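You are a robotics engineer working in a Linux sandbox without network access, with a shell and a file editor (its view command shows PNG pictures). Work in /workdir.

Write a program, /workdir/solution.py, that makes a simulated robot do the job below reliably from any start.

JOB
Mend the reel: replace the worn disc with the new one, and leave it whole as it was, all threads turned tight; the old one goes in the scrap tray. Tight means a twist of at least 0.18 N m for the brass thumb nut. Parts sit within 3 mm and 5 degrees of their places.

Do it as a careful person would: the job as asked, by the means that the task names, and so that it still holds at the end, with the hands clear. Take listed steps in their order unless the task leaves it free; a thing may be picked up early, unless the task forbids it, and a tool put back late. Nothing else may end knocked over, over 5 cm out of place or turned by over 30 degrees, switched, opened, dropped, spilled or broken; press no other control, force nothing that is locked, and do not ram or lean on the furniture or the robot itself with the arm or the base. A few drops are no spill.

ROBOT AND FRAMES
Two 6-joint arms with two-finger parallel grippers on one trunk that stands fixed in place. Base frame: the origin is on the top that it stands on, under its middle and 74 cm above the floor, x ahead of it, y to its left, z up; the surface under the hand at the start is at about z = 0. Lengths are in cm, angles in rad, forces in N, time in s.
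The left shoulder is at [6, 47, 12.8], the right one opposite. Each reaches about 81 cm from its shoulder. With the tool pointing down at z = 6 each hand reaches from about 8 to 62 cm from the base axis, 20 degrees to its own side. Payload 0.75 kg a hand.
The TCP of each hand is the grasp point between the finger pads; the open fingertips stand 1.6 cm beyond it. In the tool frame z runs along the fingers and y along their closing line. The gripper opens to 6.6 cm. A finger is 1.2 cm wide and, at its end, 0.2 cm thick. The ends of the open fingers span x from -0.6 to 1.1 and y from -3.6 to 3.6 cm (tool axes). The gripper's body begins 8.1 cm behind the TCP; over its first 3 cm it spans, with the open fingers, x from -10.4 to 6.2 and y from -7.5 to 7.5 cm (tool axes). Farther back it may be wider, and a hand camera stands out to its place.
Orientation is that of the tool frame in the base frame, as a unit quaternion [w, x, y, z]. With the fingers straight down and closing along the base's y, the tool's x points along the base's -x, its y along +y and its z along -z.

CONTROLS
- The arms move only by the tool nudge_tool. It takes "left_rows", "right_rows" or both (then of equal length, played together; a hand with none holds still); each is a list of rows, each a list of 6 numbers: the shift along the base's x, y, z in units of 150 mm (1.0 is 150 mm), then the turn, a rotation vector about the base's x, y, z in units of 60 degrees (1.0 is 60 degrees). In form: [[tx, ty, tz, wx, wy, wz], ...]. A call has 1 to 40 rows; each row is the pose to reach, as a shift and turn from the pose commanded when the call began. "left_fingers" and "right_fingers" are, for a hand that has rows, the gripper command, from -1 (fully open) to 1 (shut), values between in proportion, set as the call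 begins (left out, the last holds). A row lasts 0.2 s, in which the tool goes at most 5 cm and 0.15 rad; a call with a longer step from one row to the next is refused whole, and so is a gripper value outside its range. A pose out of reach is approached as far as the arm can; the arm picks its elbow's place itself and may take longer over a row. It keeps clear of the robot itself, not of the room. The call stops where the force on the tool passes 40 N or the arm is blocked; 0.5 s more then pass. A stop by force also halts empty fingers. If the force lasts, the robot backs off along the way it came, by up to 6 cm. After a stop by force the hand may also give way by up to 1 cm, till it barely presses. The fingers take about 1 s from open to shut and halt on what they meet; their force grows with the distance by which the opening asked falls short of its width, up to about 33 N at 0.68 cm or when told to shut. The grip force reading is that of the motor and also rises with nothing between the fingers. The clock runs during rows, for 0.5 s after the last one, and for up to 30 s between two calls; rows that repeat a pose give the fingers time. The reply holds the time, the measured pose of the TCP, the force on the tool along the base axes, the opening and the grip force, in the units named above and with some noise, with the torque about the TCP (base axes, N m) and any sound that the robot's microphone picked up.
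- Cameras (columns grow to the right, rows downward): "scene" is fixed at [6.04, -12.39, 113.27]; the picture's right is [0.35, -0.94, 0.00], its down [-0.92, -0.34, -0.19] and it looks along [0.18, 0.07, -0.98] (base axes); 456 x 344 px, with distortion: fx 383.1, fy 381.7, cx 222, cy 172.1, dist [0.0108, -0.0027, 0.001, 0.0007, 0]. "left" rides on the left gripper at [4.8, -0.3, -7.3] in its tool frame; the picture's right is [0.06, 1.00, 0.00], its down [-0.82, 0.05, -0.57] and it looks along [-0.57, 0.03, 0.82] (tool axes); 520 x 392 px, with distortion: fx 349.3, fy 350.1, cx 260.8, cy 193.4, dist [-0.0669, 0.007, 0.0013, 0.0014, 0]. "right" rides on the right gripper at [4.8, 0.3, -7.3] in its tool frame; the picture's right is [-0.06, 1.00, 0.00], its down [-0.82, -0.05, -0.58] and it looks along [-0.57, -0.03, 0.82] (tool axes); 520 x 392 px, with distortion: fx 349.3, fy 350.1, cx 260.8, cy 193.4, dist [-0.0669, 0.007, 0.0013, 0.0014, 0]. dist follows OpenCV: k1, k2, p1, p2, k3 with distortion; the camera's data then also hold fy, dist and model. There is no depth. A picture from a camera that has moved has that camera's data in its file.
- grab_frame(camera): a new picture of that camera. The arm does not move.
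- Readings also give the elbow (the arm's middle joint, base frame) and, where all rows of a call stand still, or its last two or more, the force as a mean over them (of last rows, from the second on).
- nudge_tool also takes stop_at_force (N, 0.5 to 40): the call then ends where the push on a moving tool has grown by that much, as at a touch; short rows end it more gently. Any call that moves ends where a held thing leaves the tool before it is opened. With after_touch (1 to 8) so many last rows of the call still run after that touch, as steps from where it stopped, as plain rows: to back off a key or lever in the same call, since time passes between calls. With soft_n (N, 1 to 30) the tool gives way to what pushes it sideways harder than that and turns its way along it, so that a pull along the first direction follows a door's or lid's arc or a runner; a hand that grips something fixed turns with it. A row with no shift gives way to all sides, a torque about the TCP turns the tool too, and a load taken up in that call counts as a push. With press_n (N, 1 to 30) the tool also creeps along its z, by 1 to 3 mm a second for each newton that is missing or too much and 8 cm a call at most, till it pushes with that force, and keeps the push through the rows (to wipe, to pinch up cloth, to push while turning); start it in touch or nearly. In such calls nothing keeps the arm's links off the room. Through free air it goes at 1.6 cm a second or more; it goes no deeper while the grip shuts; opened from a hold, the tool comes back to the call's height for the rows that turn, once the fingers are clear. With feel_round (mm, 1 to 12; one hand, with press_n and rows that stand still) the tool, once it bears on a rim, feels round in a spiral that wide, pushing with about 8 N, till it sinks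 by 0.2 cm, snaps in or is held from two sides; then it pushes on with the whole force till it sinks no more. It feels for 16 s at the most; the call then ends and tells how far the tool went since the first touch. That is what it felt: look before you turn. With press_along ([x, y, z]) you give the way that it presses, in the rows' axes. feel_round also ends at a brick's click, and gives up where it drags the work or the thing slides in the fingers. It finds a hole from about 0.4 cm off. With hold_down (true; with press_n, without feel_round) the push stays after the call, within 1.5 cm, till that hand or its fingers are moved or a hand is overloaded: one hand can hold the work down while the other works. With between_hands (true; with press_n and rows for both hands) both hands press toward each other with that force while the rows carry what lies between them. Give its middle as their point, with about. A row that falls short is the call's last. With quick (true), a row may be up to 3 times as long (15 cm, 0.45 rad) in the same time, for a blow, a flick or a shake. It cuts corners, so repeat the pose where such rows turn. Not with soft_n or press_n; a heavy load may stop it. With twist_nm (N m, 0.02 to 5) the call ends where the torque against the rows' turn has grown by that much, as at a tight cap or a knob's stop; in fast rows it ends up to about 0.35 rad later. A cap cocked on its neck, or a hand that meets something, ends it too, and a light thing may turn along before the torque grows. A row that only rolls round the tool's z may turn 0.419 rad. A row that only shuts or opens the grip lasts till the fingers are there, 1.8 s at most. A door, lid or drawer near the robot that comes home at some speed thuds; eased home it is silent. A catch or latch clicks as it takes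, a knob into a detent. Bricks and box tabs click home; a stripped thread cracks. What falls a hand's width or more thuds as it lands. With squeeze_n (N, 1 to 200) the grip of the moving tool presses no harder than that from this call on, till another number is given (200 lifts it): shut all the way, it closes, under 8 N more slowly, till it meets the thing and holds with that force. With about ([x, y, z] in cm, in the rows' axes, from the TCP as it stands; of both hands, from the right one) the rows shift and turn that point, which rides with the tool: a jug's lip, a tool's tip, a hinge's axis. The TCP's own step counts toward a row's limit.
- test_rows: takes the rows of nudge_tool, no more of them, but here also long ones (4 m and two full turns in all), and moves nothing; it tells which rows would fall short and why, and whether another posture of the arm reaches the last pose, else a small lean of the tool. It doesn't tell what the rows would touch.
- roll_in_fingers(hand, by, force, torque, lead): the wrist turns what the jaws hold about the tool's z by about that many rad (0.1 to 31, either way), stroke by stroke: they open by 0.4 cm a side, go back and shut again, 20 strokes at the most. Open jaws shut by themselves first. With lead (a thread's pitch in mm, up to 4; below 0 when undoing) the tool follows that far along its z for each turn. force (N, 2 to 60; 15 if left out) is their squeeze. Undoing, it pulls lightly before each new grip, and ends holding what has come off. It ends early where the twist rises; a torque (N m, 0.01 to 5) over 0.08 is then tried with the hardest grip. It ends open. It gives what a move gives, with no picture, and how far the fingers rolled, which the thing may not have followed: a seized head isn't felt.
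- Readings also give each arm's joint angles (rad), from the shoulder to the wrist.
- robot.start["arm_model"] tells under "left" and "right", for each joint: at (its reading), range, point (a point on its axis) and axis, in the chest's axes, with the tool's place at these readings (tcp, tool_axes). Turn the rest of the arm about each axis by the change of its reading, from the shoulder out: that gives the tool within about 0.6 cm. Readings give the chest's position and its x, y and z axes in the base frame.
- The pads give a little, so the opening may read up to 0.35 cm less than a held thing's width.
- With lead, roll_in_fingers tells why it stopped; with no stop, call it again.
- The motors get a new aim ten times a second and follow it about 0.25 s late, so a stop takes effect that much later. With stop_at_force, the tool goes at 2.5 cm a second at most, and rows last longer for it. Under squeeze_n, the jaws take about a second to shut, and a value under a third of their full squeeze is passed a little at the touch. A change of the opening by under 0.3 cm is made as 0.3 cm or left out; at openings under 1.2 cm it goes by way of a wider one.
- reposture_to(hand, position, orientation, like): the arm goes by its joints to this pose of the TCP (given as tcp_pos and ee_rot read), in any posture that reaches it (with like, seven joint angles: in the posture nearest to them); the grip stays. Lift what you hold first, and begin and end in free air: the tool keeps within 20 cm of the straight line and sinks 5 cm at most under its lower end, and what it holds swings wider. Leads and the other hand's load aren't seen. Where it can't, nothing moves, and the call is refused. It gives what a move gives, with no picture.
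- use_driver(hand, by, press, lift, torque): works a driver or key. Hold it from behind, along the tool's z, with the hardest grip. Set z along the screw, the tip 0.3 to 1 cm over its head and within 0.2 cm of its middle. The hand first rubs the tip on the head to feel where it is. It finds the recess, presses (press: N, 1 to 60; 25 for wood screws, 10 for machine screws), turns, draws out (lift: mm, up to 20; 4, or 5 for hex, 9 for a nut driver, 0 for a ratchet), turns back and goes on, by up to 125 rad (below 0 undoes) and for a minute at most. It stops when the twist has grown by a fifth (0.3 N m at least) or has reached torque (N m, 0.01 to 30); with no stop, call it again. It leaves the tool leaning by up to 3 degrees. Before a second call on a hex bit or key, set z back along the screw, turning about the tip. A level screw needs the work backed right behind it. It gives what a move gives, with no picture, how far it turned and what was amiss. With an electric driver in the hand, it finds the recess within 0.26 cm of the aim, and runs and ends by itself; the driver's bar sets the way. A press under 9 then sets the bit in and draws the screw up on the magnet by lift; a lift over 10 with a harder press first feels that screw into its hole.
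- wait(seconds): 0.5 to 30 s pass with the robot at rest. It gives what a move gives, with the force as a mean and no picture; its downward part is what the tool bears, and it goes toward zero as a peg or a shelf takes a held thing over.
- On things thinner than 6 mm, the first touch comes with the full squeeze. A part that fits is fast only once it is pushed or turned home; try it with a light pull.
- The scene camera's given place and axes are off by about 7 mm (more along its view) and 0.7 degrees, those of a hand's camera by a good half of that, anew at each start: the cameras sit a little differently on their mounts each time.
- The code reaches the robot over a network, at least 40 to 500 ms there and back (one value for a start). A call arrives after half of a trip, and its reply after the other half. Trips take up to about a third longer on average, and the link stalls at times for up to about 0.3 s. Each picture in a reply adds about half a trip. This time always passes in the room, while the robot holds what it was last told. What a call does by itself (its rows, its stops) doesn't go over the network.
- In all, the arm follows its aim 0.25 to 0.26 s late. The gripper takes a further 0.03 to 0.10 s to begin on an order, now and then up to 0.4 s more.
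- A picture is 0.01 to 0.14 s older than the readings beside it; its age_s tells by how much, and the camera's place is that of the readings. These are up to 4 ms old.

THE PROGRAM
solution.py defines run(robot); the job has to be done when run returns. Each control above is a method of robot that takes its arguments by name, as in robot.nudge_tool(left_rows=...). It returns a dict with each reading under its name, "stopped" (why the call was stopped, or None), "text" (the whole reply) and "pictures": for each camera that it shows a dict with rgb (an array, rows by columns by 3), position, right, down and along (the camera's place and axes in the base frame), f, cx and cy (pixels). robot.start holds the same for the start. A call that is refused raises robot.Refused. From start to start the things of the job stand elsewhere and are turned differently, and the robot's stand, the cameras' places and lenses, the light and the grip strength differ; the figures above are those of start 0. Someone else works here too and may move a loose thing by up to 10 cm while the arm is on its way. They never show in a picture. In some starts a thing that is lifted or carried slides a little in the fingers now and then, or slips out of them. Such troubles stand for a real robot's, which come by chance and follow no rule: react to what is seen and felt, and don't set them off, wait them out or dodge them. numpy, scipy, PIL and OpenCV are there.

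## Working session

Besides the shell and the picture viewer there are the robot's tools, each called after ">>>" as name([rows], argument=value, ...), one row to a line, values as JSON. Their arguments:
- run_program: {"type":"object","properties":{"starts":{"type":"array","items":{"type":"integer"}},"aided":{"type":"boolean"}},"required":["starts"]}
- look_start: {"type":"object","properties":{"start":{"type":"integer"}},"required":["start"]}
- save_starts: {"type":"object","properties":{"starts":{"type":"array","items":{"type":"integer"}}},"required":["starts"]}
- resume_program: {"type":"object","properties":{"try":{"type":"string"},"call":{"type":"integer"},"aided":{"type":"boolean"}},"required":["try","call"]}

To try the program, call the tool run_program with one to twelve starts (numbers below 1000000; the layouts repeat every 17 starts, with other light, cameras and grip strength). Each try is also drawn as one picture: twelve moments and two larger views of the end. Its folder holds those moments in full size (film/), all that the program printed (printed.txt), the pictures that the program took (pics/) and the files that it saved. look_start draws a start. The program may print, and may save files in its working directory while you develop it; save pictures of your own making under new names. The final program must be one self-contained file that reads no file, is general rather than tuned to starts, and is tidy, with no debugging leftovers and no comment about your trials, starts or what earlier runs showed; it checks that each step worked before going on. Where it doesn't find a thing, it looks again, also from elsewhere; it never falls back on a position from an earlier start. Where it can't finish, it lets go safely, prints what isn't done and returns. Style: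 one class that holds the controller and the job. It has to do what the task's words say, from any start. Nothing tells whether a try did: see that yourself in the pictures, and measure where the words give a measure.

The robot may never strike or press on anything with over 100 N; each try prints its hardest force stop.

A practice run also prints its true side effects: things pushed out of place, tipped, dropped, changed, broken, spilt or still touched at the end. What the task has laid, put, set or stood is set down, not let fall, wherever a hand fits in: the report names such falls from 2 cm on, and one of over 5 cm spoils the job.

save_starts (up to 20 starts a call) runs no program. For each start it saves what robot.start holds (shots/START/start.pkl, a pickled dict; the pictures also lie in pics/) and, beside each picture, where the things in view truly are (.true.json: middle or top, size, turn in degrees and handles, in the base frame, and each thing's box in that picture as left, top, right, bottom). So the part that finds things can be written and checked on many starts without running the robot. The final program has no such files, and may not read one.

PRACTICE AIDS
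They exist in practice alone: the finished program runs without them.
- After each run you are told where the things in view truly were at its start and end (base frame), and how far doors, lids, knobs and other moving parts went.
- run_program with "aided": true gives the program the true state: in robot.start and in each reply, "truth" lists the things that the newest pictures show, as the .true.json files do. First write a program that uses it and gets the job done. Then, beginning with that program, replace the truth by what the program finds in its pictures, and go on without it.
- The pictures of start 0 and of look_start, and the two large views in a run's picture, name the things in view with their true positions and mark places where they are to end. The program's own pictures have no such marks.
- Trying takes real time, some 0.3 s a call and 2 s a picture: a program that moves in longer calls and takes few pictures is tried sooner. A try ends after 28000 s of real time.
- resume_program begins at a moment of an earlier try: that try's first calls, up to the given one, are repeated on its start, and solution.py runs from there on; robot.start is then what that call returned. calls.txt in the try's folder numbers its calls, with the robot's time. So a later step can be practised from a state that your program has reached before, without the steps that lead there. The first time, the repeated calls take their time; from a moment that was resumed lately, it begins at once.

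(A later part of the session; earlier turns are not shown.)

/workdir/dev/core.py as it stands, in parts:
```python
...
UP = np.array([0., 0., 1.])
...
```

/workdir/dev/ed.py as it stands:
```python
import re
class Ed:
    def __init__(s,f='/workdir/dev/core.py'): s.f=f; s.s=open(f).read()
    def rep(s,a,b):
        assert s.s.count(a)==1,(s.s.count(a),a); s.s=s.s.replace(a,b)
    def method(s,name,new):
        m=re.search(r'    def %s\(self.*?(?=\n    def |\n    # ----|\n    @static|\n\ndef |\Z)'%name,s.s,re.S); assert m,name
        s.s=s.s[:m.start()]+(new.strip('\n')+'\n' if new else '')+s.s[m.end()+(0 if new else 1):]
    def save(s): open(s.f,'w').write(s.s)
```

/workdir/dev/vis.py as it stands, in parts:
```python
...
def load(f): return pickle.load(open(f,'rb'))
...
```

```bash
cd /workdir && for d in runs/018_start*; do echo "$d $(grep tighten $d/log.txt | cut -c1-200 | sed 's/  */ /g')"; sed 's/  */ /g; s/\[ /[/g; s/ \]/]/g; s/TRUE//' $d/log.txt | awk '/> thread nut/{f=1} /> check right nut/{f=0} /> screw/{f=0} f' | grep -E "slide|held" | cut -c1-150 | head -6; done; python - <<'E'
import glob,pickle
for d in sorted(glob.glob('/workdir/runs/018_start*')):
    st,calls,*_=pickle.load(open(d+'/rec.pkl','rb'))
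    print(d[-7:],max(c[2].get('right_gripper_force',0) for c in calls if not isinstance(c[2],str)),'maxF',max(max(abs(x) for h in ('left','right') for x in c[2].get(h+'_wrist_force',[0])) for c in calls if not isinstance(c[2],str)),end='; ')
E
```

```text
runs/018_start11 #492 tighten 0.29: 0.09/-45 0.03/-45 0.08/-45 0.05/-45 0.06/-45 0.32/-46 0.26/-46 0.29/-46 0.24/-47 0.19/-47 0.21/-47 0.29/-47 0.32/-47 0.33/-47 0.35/-48
#416 held [0.01 0.08 1.91] tilt [-1.2 -1.5]  [27.9, -37.1, 11.2] yaw -55.0 tilt 1
#425 slide r [28.22 -37.64 9.6] left 1.20 F [1.2, 1.5, 1.6]  [28.0, -37.0, 9.6] yaw -56.0 tilt 0
#426 held [-0.11 -0. 2.09] tilt [-0.4 0.6]  [28.0, -37.0, 9.6] yaw -56.0 tilt 0
runs/018_start13 #438 tighten 0.29: 0.06/-65 0.04/-65 0.06/-65 0.03/-65 0.07/-65 0.18/-65 0.21/-66 0.24/-67 0.25/-68 0.31/-69 0.31/-70 0.36/-71
#362 held [-0.14 -0. 2.03] tilt [0.1 -0.]  [28.3, -27.1, 11.4] yaw -68.0 tilt 1
#371 slide r [27.79 -26.89 9.93] left 0.92 F [0.6, 2.8, -3.9]  [28.0, -27.0, 9.6] yaw -66.0 tilt 0
#372 held [-0.17 -0.01 2.07] tilt [-0. 0.7]  [28.0, -27.0, 9.6] yaw -66.0 tilt 0
runs/018_start17 #523 tighten 0.27: 0.10/-63 0.07/-63 0.08/-63 0.10/-63 0.07/-63 0.22/-64 0.25/-67 0.32/-68 0.29/-68 0.28/-68 0.26/-68 0.23/-69 0.18/-69 0.21/-69 0.30/-69 0.28/-69 0.31/-69 0.36/-70 0.35/-70
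#437 held [-0.15 -0.02 1.96] tilt [0.4 0.5]  [28.1, -16.9, 11.2] yaw -77.0 tilt 1
#450 slide r [27.35 -16.67 10.01] left 0.98 F [-2.5, -2.3, -0.8]  [28.0, -17.0, 9.6] yaw -76.0 tilt 0
#451 held [-0.19 -0.01 2.01] tilt [-1.3 0.3]  [28.0, -17.0, 9.6] yaw -76.0 tilt 0
runs/018_start18 #656 tighten 0.28: 0.08/-100 0.04/-100 0.02/-100 0.08/-100 0.08/-100 0.29/-101 0.24/-104 0.34/-105 0.33/-106
#581 held [-0.08 0. 2.04] tilt [-0.5 -0.3]  [8.1, -22.1, 11.1] yaw -113.0 tilt 0
#595 slide r [8.2 -21.71 9.76] left 0.99 F [1.6, 5.2, -1.5]  [8.0, -22.0, 9.6] yaw -113.0 tilt 0
#596 held [-0.05 -0.01 2.09] tilt [-1.3 0.4]  [8.0, -22.0, 9.6] yaw -113.0 tilt 0
runs/018_start19 #466 tighten 0.30: 0.08/-46 0.08/-46 0.07/-46 0.08/-46 -0.02/-46 0.24/-47 0.29/-49 0.26/-49 0.26/-49 0.13/-50 0.27/-50 0.21/-50 0.28/-50 0.35/-50 0.36/-51
#391 held [0.11 0.06 1.98] tilt [-1.3 -0.9]  [22.7, -32.0, 11.2] yaw -64.0 tilt 1
#400 slide r [22.79 -32.09 9.89] left 1.10 F [1.6, 2.7, -0.2]  [23.0, -32.0, 9.6] yaw -58.0 tilt 0
#401 held [0.08 0.1 1.97] tilt [-2.5 -1.9]  [23.0, -32.0, 9.6] yaw -58.0 tilt 0
runs/018_start20 #552 tighten 0.30: 0.06/-84 0.07/-84 0.05/-84 0.03/-84 0.05/-84 0.24/-86 0.34/-88 0.36/-90
#477 held [-0.06 0.02 1.93] tilt [-0.5 -0.7]  [13.0, -22.3, 11.3] yaw -94.0 tilt 1
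#487 slide r [12.86 -22.27 9.93] left 1.17 F [-1.0, 0.3, 2.1]  [13.0, -22.0, 9.6] yaw -98.0 tilt 0
#488 held [-0.06 0.02 2.15] tilt [-1.5 -0.5]  [13.0, -22.0, 9.6] yaw -98.0 tilt 0
runs/018_start21 #503 tighten 0.29: 0.06/-89 0.05/-89 0.05/-89 0.06/-89 0.00/-89 0.27/-90 0.27/-91 0.30/-91 0.29/-91 0.22/-91 0.18/-92 0.23/-92 0.24/-92 0.27/-92 0.30/-92 0.35/-93
#425 held [-0.15 0.02 2.18] tilt [0.1 -0.7]  [12.9, -27.2, 11.2] yaw -92.0 tilt 0
#435 slide r [12.37 -27.17 10.01] left 1.16 F [0.3, 1.9, -5.1]  [13.0, -27.0, 9.6] yaw -86.0 tilt 0
#436 held [-0.19 -0.01 2.33] tilt [-1.8 0.2]  [13.0, -27.0, 9.6] yaw -86.0 tilt 0
runs/018_start22 #431 tighten 0.30: 0.08/-38 0.06/-38 0.07/-38 0.05/-38 0.03/-38 0.19/-38 0.19/-39 0.23/-40 0.28/-42 0.27/-43 0.29/-44 0.42/-45
#350 held [-0.19 -0.02 2.07] tilt [0.3 -0.]  [28.4, -36.9, 11.4] yaw -49.0 tilt 0
#364 slide r [27.73 -36.98 9.94] left 0.94 F [0.7, 0.9, 4.1]  [28.0, -37.0, 9.6] yaw -51.0 tilt 0
#365 held [-0.2 0.09 1.96] tilt [-1.6 -1.8]  [28.0, -37.0, 9.6] yaw -51.0 tilt 0
runs/018_start24 #561 tighten 0.28: 0.03/-76 0.04/-76 0.05/-76 0.09/-76 0.06/-76 0.26/-78 0.31/-80 0.31/-81 0.35/-82 0.28/-82 0.27/-82 0.21/-82 0.20/-82 0.25/-82 0.29/-82 0.34/-82 0.34/-83
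#481 held [0.17 0. 2.06] tilt [-1.6 0.5]  [23.1, -31.8, 11.3] yaw -74.0 tilt 1
#492 slide r [23.12 -31.69 9.94] left 1.09 F [-0.8, 3.2, 0.3]  [23.0, -32.0, 9.6] yaw -69.0 tilt 0
#493 held [0.02 -0.02 2.27] tilt [-0.5 0.6]  [23.0, -32.0, 9.6] yaw -69.0 tilt 0
runs/018_start26 #718 tighten 0.33: 0.00/-81 -0.05/-81 0.02/-81 0.01/-81 0.06/-81 0.19/-83 0.23/-83 0.14/-83 0.17/-83 0.10/-84 0.33/-85 0.35/-86
#642 held [-0.06 0. 2.05] tilt [0.2 -0.5]  [13.0, -27.3, 11.2] yaw -95.0 tilt 0
#654 slide r [12.67 -27.01 9.81] left 0.94 F [-1.5, -0.6, -1.0]  [13.0, -27.0, 9.6] yaw -96.0 tilt 0
#655 held [0.07 0.1 1.87] tilt [-2.4 -2.3]  [13.0, -27.0, 9.6] yaw -96.0 tilt 0
runs/018_start31 #487 tighten 0.29: 0.07/-33 0.04/-33 0.03/-33 0.05/-33 0.04/-33 0.19/-33 0.21/-33 0.27/-34 0.26/-35 0.39/-36
#409 held [-0.06 -0.02 2.13] tilt [-0.3 1.1]  [27.8, -37.0, 11.3] yaw -46.0 tilt 1
#419 slide r [27.93 -37.38 9.93] left 0.94 F [0.3, 0.9, -0.7]  [28.0, -37.0, 9.6] yaw -46.0 tilt 0
#420 held [0.13 0.01 1.88] tilt [-3. 0.6]  [28.0, -37.0, 9.6] yaw -46.0 tilt 0
runs/018_start33 #509 tighten 0.28: 0.06/-90 0.09/-90 -0.01/-90 0.07/-90 0.02/-90 0.22/-91 0.22/-93 0.32/-95 0.33/-95
#429 held [0.03 0.02 1.82] tilt [-1.3 -1.3]  [13.1, -22.1, 11.3] yaw -105.0 tilt 1
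#440 slide r [13.56 -22.54 9.49] left 1.00 F [0.8, 3.8, 5.3]  [13.0, -22.0, 9.6] yaw -104.0 tilt 0
#441 held [0.03 -0.01 1.92] tilt [-1.7 0.5]  [13.0, -22.0, 9.6] yaw -104.0 tilt 0
start11 32.7 maxF 14.7; start13 33.7 maxF 17.9; start17 31.8 maxF 17.2; start18 32.6 maxF 17.7; start19 32.9 maxF 15.9; start20 32.6 maxF 14.2; start21 32.7 maxF 15.1; start22 33.7 maxF 15.7; start24 33.7 maxF 16.1; start26 34.0 maxF 20.1; start31 33.7 maxF 15.5; start33 33.8 maxF 14.8; 
```

```bash
cd /workdir && cat > dev/t.py <<'E'
from ed import Ed
e=Ed()
e.rep("""        way = np.r_[sense * UP, 0, 0, 0]
""","""        way, steps = np.r_[sense * UP, 0, 0, 0], 4 if sense < 0 else 8
""")
e.rep("recent = left[1:][-4:]","recent = left[1:][-steps:]")
e.rep("(behind > 2.2 * pace or","(behind > (steps - 1.8) * pace or")
e.save()
E
(cd dev && python t.py) && cp dev/core.py dev/core_v3.py && python - <<'E'
import pickle,numpy as np
np.set_printoptions(precision=2,suppress=True,linewidth=200)
st,calls,*_=pickle.load(open('/workdir/runs/018_start17/rec.pkl','rb'))
m=st['arm_model']['right']
for k in m: print(k,np.array(m[k]).tolist())
E
grep -h "!" runs/018_start*/log.txt | grep -v SETB | sed 's/#[0-9]* //; s/[0-9.]\+/N/g' | sort | uniq -c | sort -rn | head
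```

```text
at [0.86307, 0.04241, 0.0, 1.27409, 0.0014, 1.84429, 0.85731]
range [[-3.05433, 3.05433], [-1.81514, 1.22173], [0.0, 0.0], [0.03491, 3.10669], [-3.05433, 3.05433], [-1.8326, 2.19911], [-3.05433, 3.05433]]
point [[6.0, -47.0, -4.8], [6.0, -47.0, 0.0], [6.0, -47.0, 0.0], [10.7, -41.51, 29.72], [23.28, -26.8, 34.76], [29.57, -19.45, 37.27], [29.43, -19.59, 26.8]]
axis [[0.0, 0.0, 1.0], [-0.7599, 0.6501, 0.0], [0.0, 0.0, 0.0], [-0.7599, 0.6501, 0.0], [0.6291, 0.7354, 0.2516], [-0.7601, 0.6498, 0.0014], [-0.0135, -0.0136, -0.9998]]
slides [False, False, False, False, False, False, False]
tcp [29.31, -19.72, 17.3]
tool_axes [[-0.9999, -0.0054, 0.0127], [-0.0055, 0.9999, -0.0135], [-0.0127, -0.0136, -0.9998]]
     12 ! nudge_tool ['stopped in row N (right hand): the torque grew by the amount asked; the commanded pose is now the measured one']
```

View /workdir/runs/018_start24/film.png

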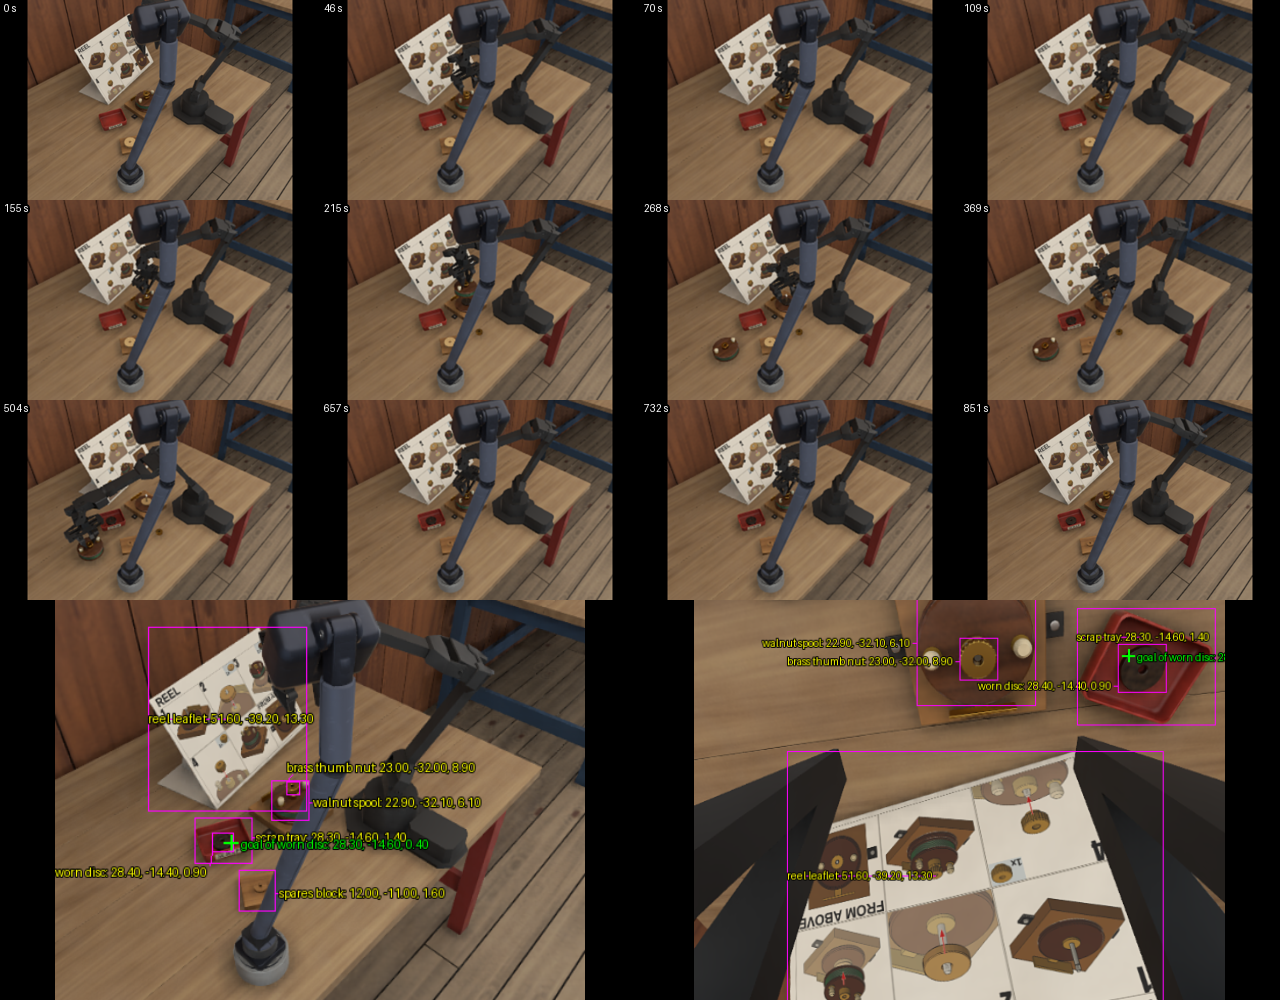

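```bash
cd /workdir && cp dev/core.py solution.py
```

```text
(no output)
```

>>> run_program(starts=[201,202,203,204,205,206,207,208,209,210,211,212])

```text
start 201: the program ran to its end; ended at 894 s after 524 calls; force stops 0; side effects: none; picture: runs/019_start201/film.png
truly, at the start (base frame, cm): new disc middle [23.5, -14.4, 2.7], turned -96.0 degrees; walnut spool middle [28.0, -37.0, 6.1], turned -90.0 degrees; brass thumb nut middle [28.0, -37.0, 8.9], turned -90.0 degrees; scrap top [22.1, 11.6, 0.4], turned -74.0 degrees; reel leaflet middle [52.7, -41.0, 13.3], turned -103.0 degrees; spares block middle [23.5, -14.4, 1.6], turned -96.0 degrees
truly, at the end (base frame, cm): walnut spool middle [28.0, -37.0, 6.1], turned -90.0 degrees; brass thumb nut middle [28.0, -37.0, 8.9], turned -43.0 degrees; worn disc middle [22.1, 12.0, 0.9], turned -66.0 degrees; scrap top [22.0, 12.0, 0.4], turned -74.0 degrees; spares block middle [23.6, -15.1, 1.6], turned -96.0 degrees; scrap tray middle [22.0, 12.0, 1.4], turned -74.0 degrees; reel leaflet middle [52.7, -41.0, 13.3], turned -103.0 degrees
Setback: the worn disc was not where it had been
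The reel is mended.

start 202: the program ran to its end; ended at 951 s after 555 calls; force stops 0; side effects: none; picture: runs/019_start202/film.png
truly, at the start (base frame, cm): new disc middle [28.2, -0.8, 2.7], turned -94.0 degrees; walnut spool middle [23.0, -32.0, 6.1], turned -90.0 degrees; brass thumb nut middle [23.0, -32.0, 8.9], turned -90.0 degrees; reel leaflet middle [55.0, -34.9, 13.3], turned -70.0 degrees
truly, at the end (base frame, cm): walnut spool middle [23.0, -32.1, 6.1], turned -91.0 degrees; brass thumb nut middle [23.0, -32.0, 8.9], turned -69.0 degrees; worn disc middle [21.3, -12.9, 0.9], turned -56.0 degrees; scrap top [21.5, -12.8, 0.4], turned 161.0 degrees; scrap tray middle [21.5, -12.8, 1.4], turned 161.0 degrees; reel leaflet middle [55.0, -34.9, 13.3], turned -70.0 degrees
The reel is mended.

start 203: the program ran to its end; ended at 820 s after 530 calls; force stops 0; side effects: none; picture: runs/019_start203/film.png
truly, at the start (base frame, cm): new disc middle [15.7, 0.5, 2.7], turned -55.0 degrees; walnut spool middle [13.0, -22.0, 6.1], turned -90.0 degrees; brass thumb nut middle [13.0, -22.0, 8.9], turned -90.0 degrees; scrap top [-0.2, 23.0, 0.4], turned -111.0 degrees; reel leaflet middle [33.5, -36.9, 13.3], turned -98.0 degrees; spool of line middle [56.5, 45.0, 3.0], turned 0.0 degrees; reel grease can middle [58.5, 55.0, 2.5], turned -14.0 degrees
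truly, at the end (base frame, cm): new disc middle [13.0, -22.1, 4.3], turned -56.0 degrees; walnut spool middle [13.0, -22.1, 6.1], turned -91.0 degrees; brass thumb nut middle [13.0, -22.0, 8.9], turned -97.0 degrees; worn disc middle [-0.1, 22.8, 0.9], turned -110.0 degrees; scrap top [-0.3, 22.5, 0.4], turned -111.0 degrees; reel leaflet middle [33.5, -36.9, 13.3], turned -98.0 degrees; scrap tray middle [-0.3, 22.5, 1.4], turned -111.0 degrees
The reel is mended.

start 204: the program ran to its end; ended at 796 s after 509 calls; force stops 0; side effects: none; picture: runs/019_start204/film.png
truly, at the start (base frame, cm): new disc middle [19.9, 4.8, 2.7], turned -99.0 degrees; walnut spool middle [28.0, -17.0, 6.1], turned -90.0 degrees; brass thumb nut middle [28.0, -17.0, 8.9], turned -90.0 degrees; scrap top [19.6, 27.4, 0.4], turned -63.0 degrees; spares block middle [19.9, 4.8, 1.6], turned -99.0 degrees; scrap tray middle [19.6, 27.4, 1.4], turned -63.0 degrees; reel leaflet middle [63.9, -28.1, 13.3], turned -88.0 degrees
truly, at the end (base frame, cm): walnut spool middle [28.0, -17.0, 6.1], turned -90.0 degrees; brass thumb nut middle [28.0, -17.0, 8.9], turned -72.0 degrees; worn disc middle [20.3, 27.3, 0.9], turned -65.0 degrees; scrap top [19.7, 27.4, 0.4], turned -63.0 degrees; scrap tray middle [19.7, 27.4, 1.4], turned -63.0 degrees; spares block middle [19.9, 4.8, 1.6], turned -99.0 degrees
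Setback: the nut was not where it had been
The reel is mended.

start 205: the program ran to its end; ended at 866 s after 520 calls; force stops 0; side effects: none; picture: runs/019_start205/film.png
truly, at the start (base frame, cm): new disc middle [10.8, 6.0, 2.7], turned -91.0 degrees; walnut spool middle [8.0, -22.0, 6.1], turned -90.0 degrees; brass thumb nut middle [8.0, -22.0, 8.9], turned -90.0 degrees; scrap top [3.6, 24.2, 0.4], turned -121.0 degrees; reel leaflet middle [41.8, -36.3, 13.3], turned -74.0 degrees; spool of line middle [51.5, 45.0, 3.0], turned 0.0 degrees; reel grease can middle [53.5, 55.0, 2.5], turned -14.0 degrees
truly, at the end (base frame, cm): new disc middle [8.0, -22.1, 4.3], turned -92.0 degrees; walnut spool middle [8.0, -22.1, 6.1], turned -91.0 degrees; brass thumb nut middle [8.0, -22.0, 8.9], turned -124.0 degrees; worn disc middle [3.8, 24.1, 0.9], turned -120.0 degrees; scrap top [3.3, 23.8, 0.4], turned -121.0 degrees; reel leaflet middle [41.8, -36.3, 13.3], turned -74.0 degrees; scrap tray middle [3.3, 23.8, 1.4], turned -121.0 degrees; spares block middle [10.7, 5.9, 1.6], turned -91.0 degrees; spool of line middle [51.5, 45.0, 3.0], turned 0.0 degrees
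The reel is mended.

start 206: the program ran to its end; ended at 909 s after 509 calls; force stops 0; side effects: none; picture: runs/019_start206/film.png
truly, at the start (base frame, cm): new disc middle [26.7, -1.9, 2.7], turned -108.0 degrees; walnut spool middle [23.0, -32.0, 6.1], turned -90.0 degrees; brass thumb nut middle [23.0, -32.0, 8.9], turned -90.0 degrees; scrap top [17.7, 14.1, 0.4], turned -112.0 degrees; reel leaflet middle [57.4, -36.4, 13.3], turned -71.0 degrees; reel grease can middle [68.5, 45.0, 2.5], turned -14.0 degrees; spool of line middle [66.5, 35.0, 3.0], turned 0.0 degrees; spares block middle [26.7, -1.9, 1.6], turned -108.0 degrees
truly, at the end (base frame, cm): new disc middle [22.9, -32.0, 4.3], turned -107.0 degrees; walnut spool middle [23.0, -32.1, 6.1], turned -91.0 degrees; brass thumb nut middle [23.0, -32.0, 8.9], turned -44.0 degrees; worn disc middle [17.5, 13.7, 0.9], turned -119.0 degrees; scrap top [17.5, 13.6, 0.4], turned -112.0 degrees; scrap tray middle [17.5, 13.6, 1.4], turned -112.0 degrees; reel leaflet middle [57.4, -36.4, 13.3], turned -71.0 degrees; spares block middle [26.7, -2.0, 1.6], turned -108.0 degrees
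The reel is mended.

start 207: the program ran to its end; ended at 812 s after 501 calls; force stops 0; side effects: none; picture: runs/019_start207/film.png
truly, at the start (base frame, cm): new disc middle [19.2, 4.4, 2.7], turned -98.0 degrees; walnut spool middle [13.0, -22.0, 6.1], turned -90.0 degrees; brass thumb nut middle [13.0, -22.0, 8.9], turned -90.0 degrees; scrap top [2.7, 24.8, 0.4], turned -93.0 degrees; reel leaflet middle [36.6, -34.7, 13.3], turned -100.0 degrees; spool of line middle [56.5, 45.0, 3.0], turned 0.0 degrees; reel grease can middle [58.5, 55.0, 2.5], turned -14.0 degrees
truly, at the end (base frame, cm): walnut spool middle [12.9, -22.1, 6.1], turned -91.0 degrees; brass thumb nut middle [13.0, -22.0, 8.9], turned -84.0 degrees; worn disc middle [3.0, 24.3, 0.9], turned -94.0 degrees; scrap top [2.6, 24.3, 0.4], turned -93.0 degrees; reel leaflet middle [36.6, -34.7, 13.3], turned -100.0 degrees; scrap tray middle [2.6, 24.3, 1.4], turned -93.0 degrees; spares block middle [19.2, 4.3, 1.6], turned -98.0 degrees
The reel is mended.

start 208: the program ran to its end; ended at 884 s after 584 calls; force stops 0; side effects: none; picture: runs/019_start208/film.png
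truly, at the start (base frame, cm): new disc middle [12.8, -1.2, 2.7], turned -60.0 degrees; walnut spool middle [13.0, -27.0, 6.1], turned -90.0 degrees; brass thumb nut middle [13.0, -27.0, 8.9], turned -90.0 degrees; scrap top [1.5, 18.1, 0.4], turned -116.0 degrees; reel leaflet middle [34.5, -49.0, 13.3], turned -89.0 degrees; spool of line middle [56.5, 40.0, 3.0], turned 0.0 degrees; reel grease can middle [58.5, 50.0, 2.5], turned -14.0 degrees; spool of line middle [58.5, -72.0, 3.0], turned 14.0 degrees
truly, at the end (base frame, cm): new disc middle [13.0, -27.1, 4.3], turned -58.0 degrees; walnut spool middle [13.0, -27.1, 6.1], turned -88.0 degrees; brass thumb nut middle [13.0, -27.0, 8.9], turned -93.0 degrees; worn disc middle [1.5, 18.1, 0.9], turned -105.0 degrees; scrap top [1.2, 17.7, 0.4], turned -116.0 degrees; reel leaflet middle [34.5, -49.0, 13.3], turned -89.0 degrees; scrap tray middle [1.2, 17.7, 1.4], turned -116.0 degrees; spares block middle [12.8, -1.4, 1.6], turned -59.0 degrees
Setback: the spool slipped out of the fingers
Setback: the spool slipped out of the fingers
The reel is mended.

start 209: the program ran to its end; ended at 1023 s after 644 calls; force stops 0; side effects: none; picture: runs/019_start209/film.png
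truly, at the start (base frame, cm): new disc middle [36.0, -5.0, 2.7], turned -76.0 degrees; walnut spool middle [28.0, -37.0, 6.1], turned -90.0 degrees; brass thumb nut middle [28.0, -37.0, 8.9], turned -90.0 degrees; scrap top [32.9, -17.6, 0.4], turned 18.0 degrees; scrap tray middle [32.9, -17.6, 1.4], turned 18.0 degrees; reel leaflet middle [61.0, -38.4, 13.3], turned -104.0 degrees; spares block middle [36.0, -5.0, 1.6], turned -76.0 degrees
truly, at the end (base frame, cm): walnut spool middle [27.9, -37.0, 6.1], turned -91.0 degrees; brass thumb nut middle [28.0, -37.0, 8.9], turned -47.0 degrees; worn disc middle [32.8, -17.3, 0.9], turned -122.0 degrees; scrap top [32.9, -17.5, 0.4], turned 18.0 degrees; scrap tray middle [32.9, -17.5, 1.4], turned 18.0 degrees; spares block middle [35.9, -5.2, 1.6], turned -76.0 degrees
Setback: the spool slipped out of the fingers
Setback: the spool slipped out of the fingers
The reel is mended.

start 210: the program ran to its end; ended at 1224 s after 689 calls; force stops 0; side effects: none; picture: runs/019_start210/film.png
truly, at the start (base frame, cm): new disc middle [36.2, -4.7, 2.7], turned -91.0 degrees; walnut spool middle [28.0, -27.0, 6.1], turned -90.0 degrees; brass thumb nut middle [28.0, -27.0, 8.9], turned -90.0 degrees; scrap top [21.7, 21.6, 0.4], turned -117.0 degrees; spares block middle [36.2, -4.7, 1.6], turned -91.0 degrees; scrap tray middle [21.7, 21.6, 1.4], turned -117.0 degrees; reel leaflet middle [51.6, -40.6, 13.3], turned -87.0 degrees
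truly, at the end (base frame, cm): new disc middle [28.0, -27.0, 4.3], turned -86.0 degrees; walnut spool middle [27.9, -27.0, 6.1], turned -90.0 degrees; brass thumb nut middle [10.2, -24.0, 0.9], turned -34.0 degrees; worn disc middle [22.3, 22.5, 0.9], turned -123.0 degrees; scrap top [21.9, 22.1, 0.4], turned -117.0 degrees; scrap tray middle [21.9, 22.1, 1.4], turned -117.0 degrees; reel leaflet middle [51.6, -40.6, 13.3], turned -87.0 degrees
Setback: the fingers missed the nut
Setback: the nut was not where it had been
Setback: the nut was not where it had been
Setback: the nut was not where it had been
Setback: the nut was not where it had been
Setback: the nut was not where it had been
Setback: the nut was not where it had been
Not done: the nut is not tight; the nut is not in its place

start 211: the program ran to its end; ended at 1293 s after 669 calls; force stops 0; side effects: none; picture: runs/019_start211/film.png
truly, at the start (base frame, cm): new disc middle [12.0, -10.9, 2.7], turned -123.0 degrees; walnut spool middle [23.0, -32.0, 6.1], turned -90.0 degrees; brass thumb nut middle [23.0, -32.0, 8.9], turned -90.0 degrees; scrap top [28.1, -15.2, 0.4], turned -115.0 degrees; reel leaflet middle [51.6, -39.2, 13.3], turned -78.0 degrees; scrap tray middle [28.1, -15.2, 1.4], turned -115.0 degrees; spares block middle [12.0, -10.9, 1.6], turned -123.0 degrees
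truly, at the end (base frame, cm): walnut spool middle [22.9, -32.0, 6.1], turned -91.0 degrees; brass thumb nut middle [23.0, -32.0, 8.9], turned -108.0 degrees; worn disc middle [27.9, -15.5, 0.9], turned -108.0 degrees; scrap top [28.0, -15.5, 0.4], turned -115.0 degrees; scrap tray middle [28.0, -15.5, 1.4], turned -115.0 degrees; spares block middle [12.0, -10.9, 1.6], turned -123.0 degrees; reel leaflet middle [51.6, -39.2, 13.3], turned -78.0 degrees
The reel is mended.

start 212: the program ran to its end; ended at 775 s after 441 calls; force stops 0; side effects: none; picture: runs/019_start212/film.png
truly, at the start (base frame, cm): new disc middle [27.2, -1.1, 2.7], turned -104.0 degrees; walnut spool middle [28.0, -37.0, 6.1], turned -90.0 degrees; brass thumb nut middle [28.0, -37.0, 8.9], turned -90.0 degrees; scrap top [28.7, -18.6, 0.4], turned 8.0 degrees; scrap tray middle [28.7, -18.6, 1.4], turned 8.0 degrees; reel leaflet middle [50.8, -57.3, 13.3], turned -88.0 degrees
truly, at the end (base frame, cm): walnut spool middle [28.0, -37.0, 6.1], turned -89.0 degrees; brass thumb nut middle [28.0, -37.0, 8.9], turned -43.0 degrees; worn disc middle [28.6, -18.5, 0.9], turned -124.0 degrees; scrap top [28.7, -18.6, 0.4], turned 8.0 degrees; scrap tray middle [28.7, -18.6, 1.4], turned 8.0 degrees; reel leaflet middle [50.8, -57.3, 13.3], turned -88.0 degrees
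The reel is mended.
```

View /workdir/runs/019_start210/film.png

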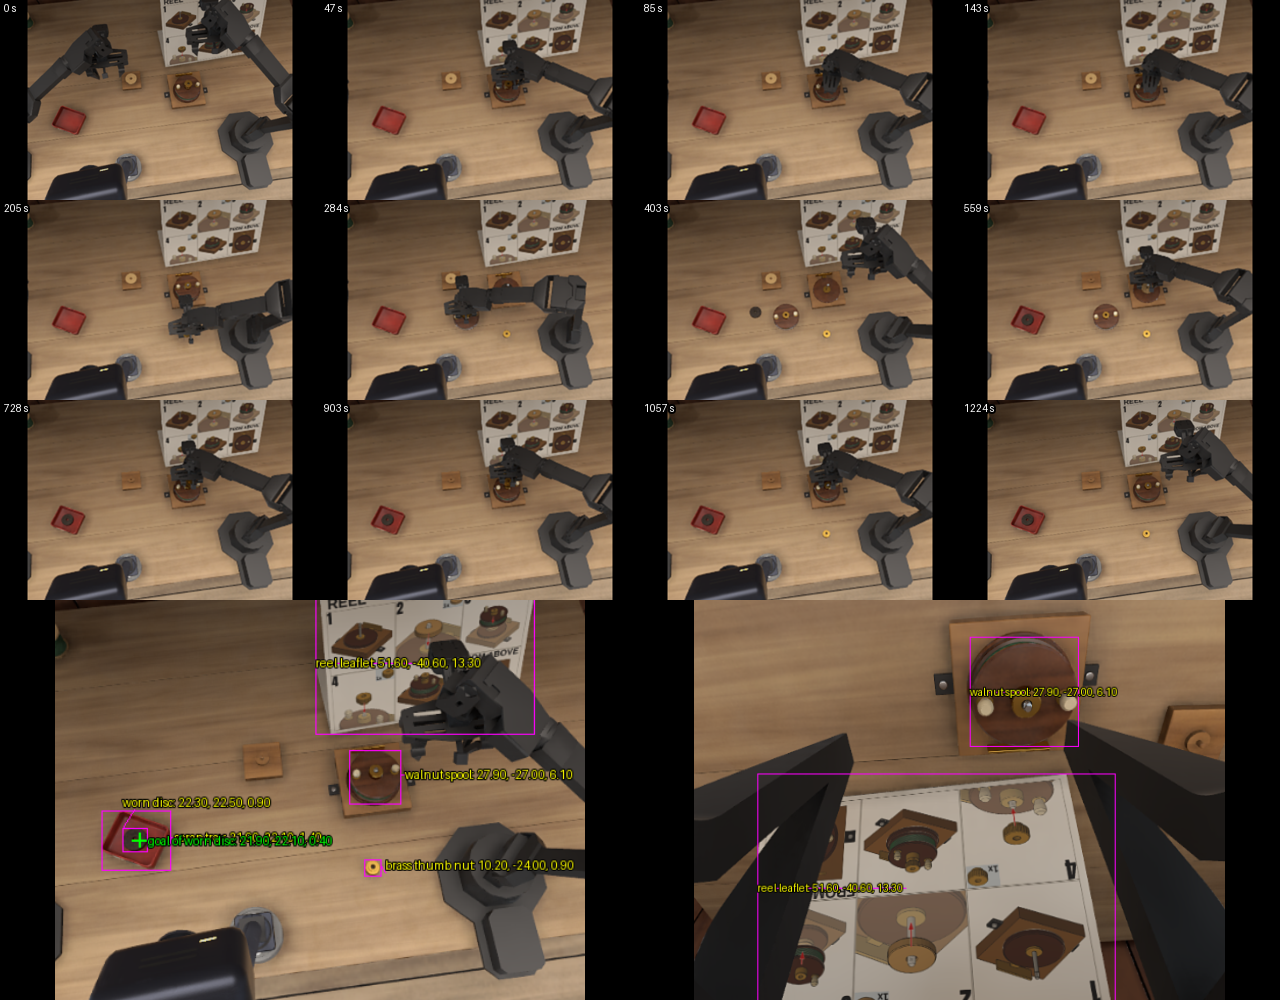

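```bash
cd /workdir; ls runs/019_start210 runs/019_start210/pics | head -90 | tr '\n' ' '; echo; sed -n '1,3p' runs/019_start210/calls.txt | cut -c1-300; grep -n grab runs/019_start210/calls.txt | cut -c1-60 | tail -32 | tr '\n' ';'
```

```text
runs/019_start210: calls.txt film film.png pics printed.txt solution.py  runs/019_start210/pics: 000_left.json 000_left.png 000_right.json 000_right.png 000_scene.json 000_scene.png 006_right.json 006_right.png 009_right.json 009_right.png 010_right.json 010_right.png 014_left.json 014_left.png 016_left.json 016_left.png 017_left.json 017_left.png 020_left.json 020_left.png 022_right.json 022_right.png 026_right.json 026_right.png 029_right.json 029_right.png 033_right.json 033_right.png 035_right.json 035_right.png 105_right.json 105_right.png 127_right.json 127_right.png 129_right.json 129_right.png 159_right.json 159_right.png 181_left.json 181_left.png 183_left.json 183_left.png 186_right.json 186_right.png 189_right.json 189_right.png 221_right.json 221_right.png 248_left.json 248_left.png 250_left.json 250_left.png 275_left.json 275_left.png 296_left.json 296_left.png 303_right.json 303_right.png 306_right.json 306_right.png 326_right.json 326_right.png 361_right.json 361_right.png 364_right.json 364_right.png 367_right.json 367_right.png 388_right.json 388_right.png 422_right.json 422_right.png 426_right.json 426_right.png 428_right.json 428_right.png 450_right.json 450_right.png 462_right.json 462_right.png 471_right.json 
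1 1.6 s nudge_tool
2 3.6 s nudge_tool
3 6.4 s nudge_tool
402:402 717.4 s grab_frame;413:413 731.6 s grab_frame;422:422 744.8 s grab_frame;440:440 799.4 s grab_frame;444:444 807.8 s grab_frame;446:446 811.9 s grab_frame;449:449 818.1 s grab_frame;451:451 821.1 s grab_frame;454:454 826.2 s grab_frame;458:458 834.5 s grab_frame;460:460 839.1 s grab_frame;463:463 845.4 s grab_frame;467:467 853.8 s grab_frame;469:469 858.3 s grab_frame;473:473 866.5 s grab_frame;475:475 869.6 s grab_frame;496:496 903.4 s grab_frame;511:511 924.3 s grab_frame;522:522 941.4 s grab_frame;525:525 946.6 s grab_frame;527:527 949.8 s grab_frame;547:547 1000.6 s grab_frame;568:568 1031.0 s grab_frame;570:570 1034.1 s grab_frame;602:602 1084.9 s grab_frame;620:620 1111.3 s grab_frame;623:623 1116.5 s grab_frame;644:644 1153.8 s grab_frame;679:679 1201.9 s grab_frame;683:683 1210.2 s grab_frame;685:685 1213.3 s grab_frame;688:688 1220.2 s grab_frame;
```

```bash
cd /workdir && ls runs/019_start210/pics/*right.png | tail -34 | sed 's/.*\///' | tr '\n' ' '; python dev/mont.py $(ls runs/019_start210/pics/*right.png | tail -32) -o viz/m.png -c 8 -s 0.46 -r; sed -n 422,446p runs/019_start210/calls.txt | tr '\n' ';'
```

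```text
426_right.png 428_right.png 450_right.png 462_right.png 471_right.png 490_right.png 494_right.png 497_right.png 500_right.png 502_right.png 505_right.png 509_right.png 511_right.png 514_right.png 518_right.png 521_right.png 525_right.png 527_right.png 548_right.png 564_right.png 575_right.png 578_right.png 580_right.png 601_right.png 623_right.png 625_right.png 658_right.png 676_right.png 680_right.png 701_right.png 737_right.png 741_right.png 743_right.png 746_right.png 422 744.8 s grab_frame;423 747.6 s nudge_tool;424 750.9 s nudge_tool;425 753.0 s nudge_tool;426 754.9 s nudge_tool;427 756.9 s nudge_tool;428 759.9 s nudge_tool;429 770.4 s nudge_tool;430 772.6 s nudge_tool;431 777.2 s nudge_tool;432 779.1 s nudge_tool;433 781.1 s nudge_tool;434 785.4 s nudge_tool;435 787.6 s nudge_tool;436 789.5 s nudge_tool;437 792.2 s nudge_tool;438 795.7 s nudge_tool;439 799.0 s nudge_tool;440 799.4 s grab_frame;441 802.5 s nudge_tool;442 805.5 s nudge_tool;443 807.4 s nudge_tool;444 807.8 s grab_frame;445 811.4 s nudge_tool;446 811.9 s grab_frame;
```

View /workdir/viz/m.png

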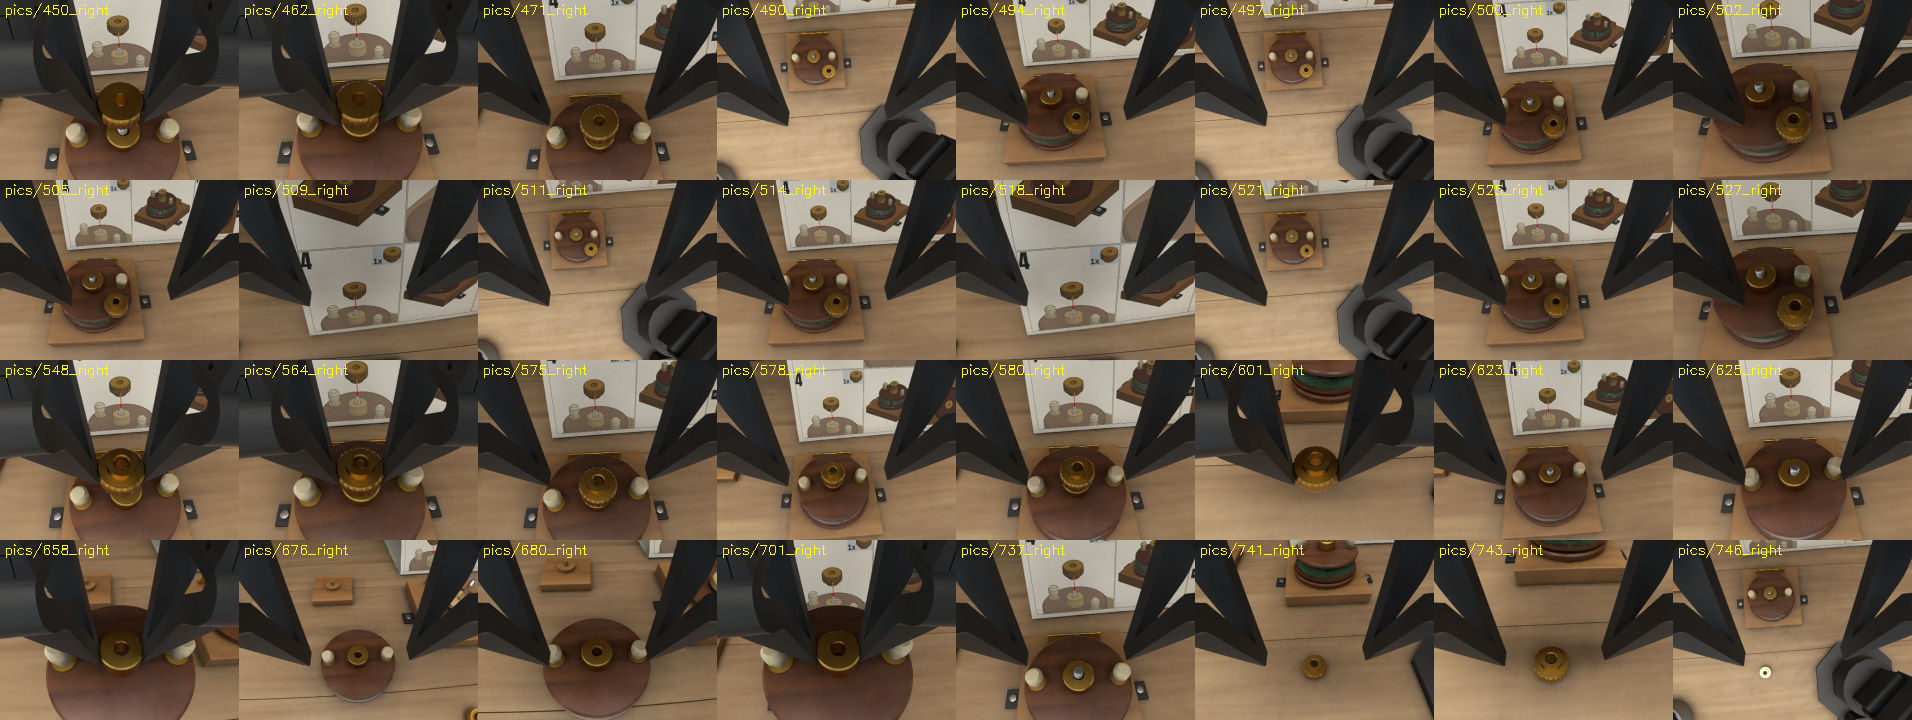

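```bash
cd /workdir && cp solution.py dev/sol_019.py && cat > solution.py <<'E'
def run(robot):
    s = robot.start
    print({k: s.get(k) for k in ('t', 'right_tcp_pos', 'right_ee_rot', 'right_wrist_force', 'right_wrist_torque', 'right_width', 'right_gripper_force', 'right_joint angles', 'stopped')})
    print([t for t in s.get('truth', []) if 'nut' in t['name']])
E
python dev/mont.py runs/019_start210/pics/{450,462,471}_right.png runs/018_start13/fit_372_0*0.jpg -o viz/m.png -c 3 -s 2.2 -r --crop 150 30 380 260 -g 1.3 2>/dev/null || python dev/mont.py runs/019_start210/pics/{450,462,471}_right.png -o viz/m.png -c 3 -s 2.2 -r --crop 150 30 380 260 -g 1.3
```

```text
(no output)
```

>>> resume_program(try="019_start210", call=427, aided=true)

```text
start 210: the program ran to its end; ended at 757 s after 0 calls; force stops 0; side effects: none; picture: runs/020_start210/film.png
truly, at the start (base frame, cm): new disc middle [36.2, -4.7, 2.7], turned -91.0 degrees; walnut spool middle [28.0, -27.0, 6.1], turned -90.0 degrees; brass thumb nut middle [28.0, -27.0, 8.9], turned -90.0 degrees; scrap top [21.7, 21.6, 0.4], turned -117.0 degrees; spares block middle [36.2, -4.7, 1.6], turned -91.0 degrees; scrap tray middle [21.7, 21.6, 1.4], turned -117.0 degrees; reel leaflet middle [51.6, -40.6, 13.3], turned -87.0 degrees
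truly, at the end (base frame, cm): new disc middle [27.9, -27.0, 4.3], turned -91.0 degrees; walnut spool middle [27.9, -27.0, 6.1], turned -90.0 degrees; brass thumb nut middle [28.0, -27.0, 9.6], turned -60.0 degrees; worn disc middle [22.3, 22.5, 0.9], turned -123.0 degrees; scrap top [21.9, 22.1, 0.4], turned -117.0 degrees; spares block middle [36.2, -4.7, 1.6], turned -91.0 degrees; reel leaflet middle [51.6, -40.6, 13.3], turned -87.0 degrees; scrap tray middle [21.9, 22.1, 1.4], turned -117.0 degrees
{'t': 756.9, 'right_tcp_pos': [27.62, -27.04, 10.79], 'right_ee_rot': [-0.005, 0.996, 0.091, -0.004], 'right_wrist_force': [2.3, 2.3, -0.2], 'right_wrist_torque': [0.0, 0.05, -0.07], 'right_width': 4.14, 'right_gripper_force': 0.0, 'right_joint angles': [0.737, -0.126, 0.0, 2.128, 0.014, 1.14, -2.594], 'stopped': None}
[{'name': 'walnut spool', 'centre': [27.9, -27.0, 6.1], 'size': [10.4, 10.4, 5.0], 'yaw': -90.0, 'tilt': 0, 'foot_top_z': [3.6, 8.6]}, {'name': 'brass thumb nut', 'centre': [28.0, -27.0, 9.6], 'size': [3.0, 3.0, 1.8], 'yaw': -60.0, 'tilt': 0, 'foot_top_z': [8.7, 10.5]}]
```

>>> resume_program(try="019_start210", call=428, aided=true)

```text
start 210: the program ran to its end; ended at 760 s after 0 calls; force stops 0; side effects: tr nut is still touched; picture: runs/021_start210/film.png
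truly, at the start (base frame, cm): new disc middle [36.2, -4.7, 2.7], turned -91.0 degrees; walnut spool middle [28.0, -27.0, 6.1], turned -90.0 degrees; brass thumb nut middle [28.0, -27.0, 8.9], turned -90.0 degrees; scrap top [21.7, 21.6, 0.4], turned -117.0 degrees; spares block middle [36.2, -4.7, 1.6], turned -91.0 degrees; scrap tray middle [21.7, 21.6, 1.4], turned -117.0 degrees; reel leaflet middle [51.6, -40.6, 13.3], turned -87.0 degrees
truly, at the end (base frame, cm): walnut spool middle [27.9, -27.0, 6.1], turned -90.0 degrees; brass thumb nut middle [28.0, -27.0, 9.7], turned -59.0 degrees; worn disc middle [22.3, 22.5, 0.9], turned -123.0 degrees; scrap top [21.9, 22.1, 0.4], turned -117.0 degrees; spares block middle [36.2, -4.7, 1.6], turned -91.0 degrees; reel leaflet middle [51.6, -40.6, 13.3], turned -87.0 degrees; scrap tray middle [21.9, 22.1, 1.4], turned -117.0 degrees
{'t': 759.9, 'right_tcp_pos': [27.5, -27.04, 10.8], 'right_ee_rot': [-0.006, 0.996, 0.091, -0.006], 'right_wrist_force': [1.3, 1.1, -0.1], 'right_wrist_torque': [0.01, 0.05, 0.0], 'right_width': 2.92, 'right_gripper_force': 10.0, 'right_joint angles': [0.737, -0.126, 0.0, 2.128, 0.017, 1.141, -2.594], 'stopped': None}
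[{'name': 'walnut spool', 'centre': [27.9, -27.0, 6.1], 'size': [10.4, 10.4, 5.0], 'yaw': -90.0, 'tilt': 0, 'foot_top_z': [3.6, 8.6]}, {'name': 'brass thumb nut', 'centre': [28.0, -27.0, 9.7], 'size': [3.0, 3.0, 1.8], 'yaw': -59.0, 'tilt': 0, 'foot_top_z': [8.8, 10.6]}]
```

>>> resume_program(try="019_start210", call=429, aided=true)

```text
start 210: the program ran to its end; ended at 771 s after 0 calls; force stops 0; side effects: tr nut is still touched; picture: runs/022_start210/film.png
truly, at the start (base frame, cm): new disc middle [36.2, -4.7, 2.7], turned -91.0 degrees; walnut spool middle [28.0, -27.0, 6.1], turned -90.0 degrees; brass thumb nut middle [28.0, -27.0, 8.9], turned -90.0 degrees; scrap top [21.7, 21.6, 0.4], turned -117.0 degrees; spares block middle [36.2, -4.7, 1.6], turned -91.0 degrees; scrap tray middle [21.7, 21.6, 1.4], turned -117.0 degrees; reel leaflet middle [51.6, -40.6, 13.3], turned -87.0 degrees
truly, at the end (base frame, cm): walnut spool middle [27.9, -27.0, 6.1], turned -90.0 degrees; brass thumb nut middle [27.8, -27.2, 9.8], turned -9.0 degrees; worn disc middle [22.3, 22.5, 0.9], turned -123.0 degrees; scrap top [21.9, 22.1, 0.4], turned -117.0 degrees; spares block middle [36.2, -4.7, 1.6], turned -91.0 degrees; reel leaflet middle [51.6, -40.6, 13.3], turned -87.0 degrees; scrap tray middle [21.9, 22.1, 1.4], turned -117.0 degrees
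{'t': 770.4, 'right_tcp_pos': [27.65, -27.03, 10.92], 'right_ee_rot': [-0.008, 0.801, 0.598, -0.001], 'right_wrist_force': [1.7, 2.0, 1.9], 'right_wrist_torque': [-0.01, 0.03, 0.05], 'right_width': 2.92, 'right_gripper_force': 10.2, 'right_joint angles': [0.733, -0.127, 0.0, 2.124, 0.019, 1.143, 2.583], 'stopped': None}
[{'name': 'walnut spool', 'centre': [27.9, -27.0, 6.1], 'size': [10.4, 10.4, 5.0], 'yaw': -90.0, 'tilt': 0, 'foot_top_z': [3.6, 8.6]}, {'name': 'brass thumb nut', 'centre': [27.8, -27.3, 9.8], 'size': [3.0, 3.0, 1.8], 'yaw': -8.0, 'tilt': 6, 'foot_top_z': [8.7, 10.9]}]
```

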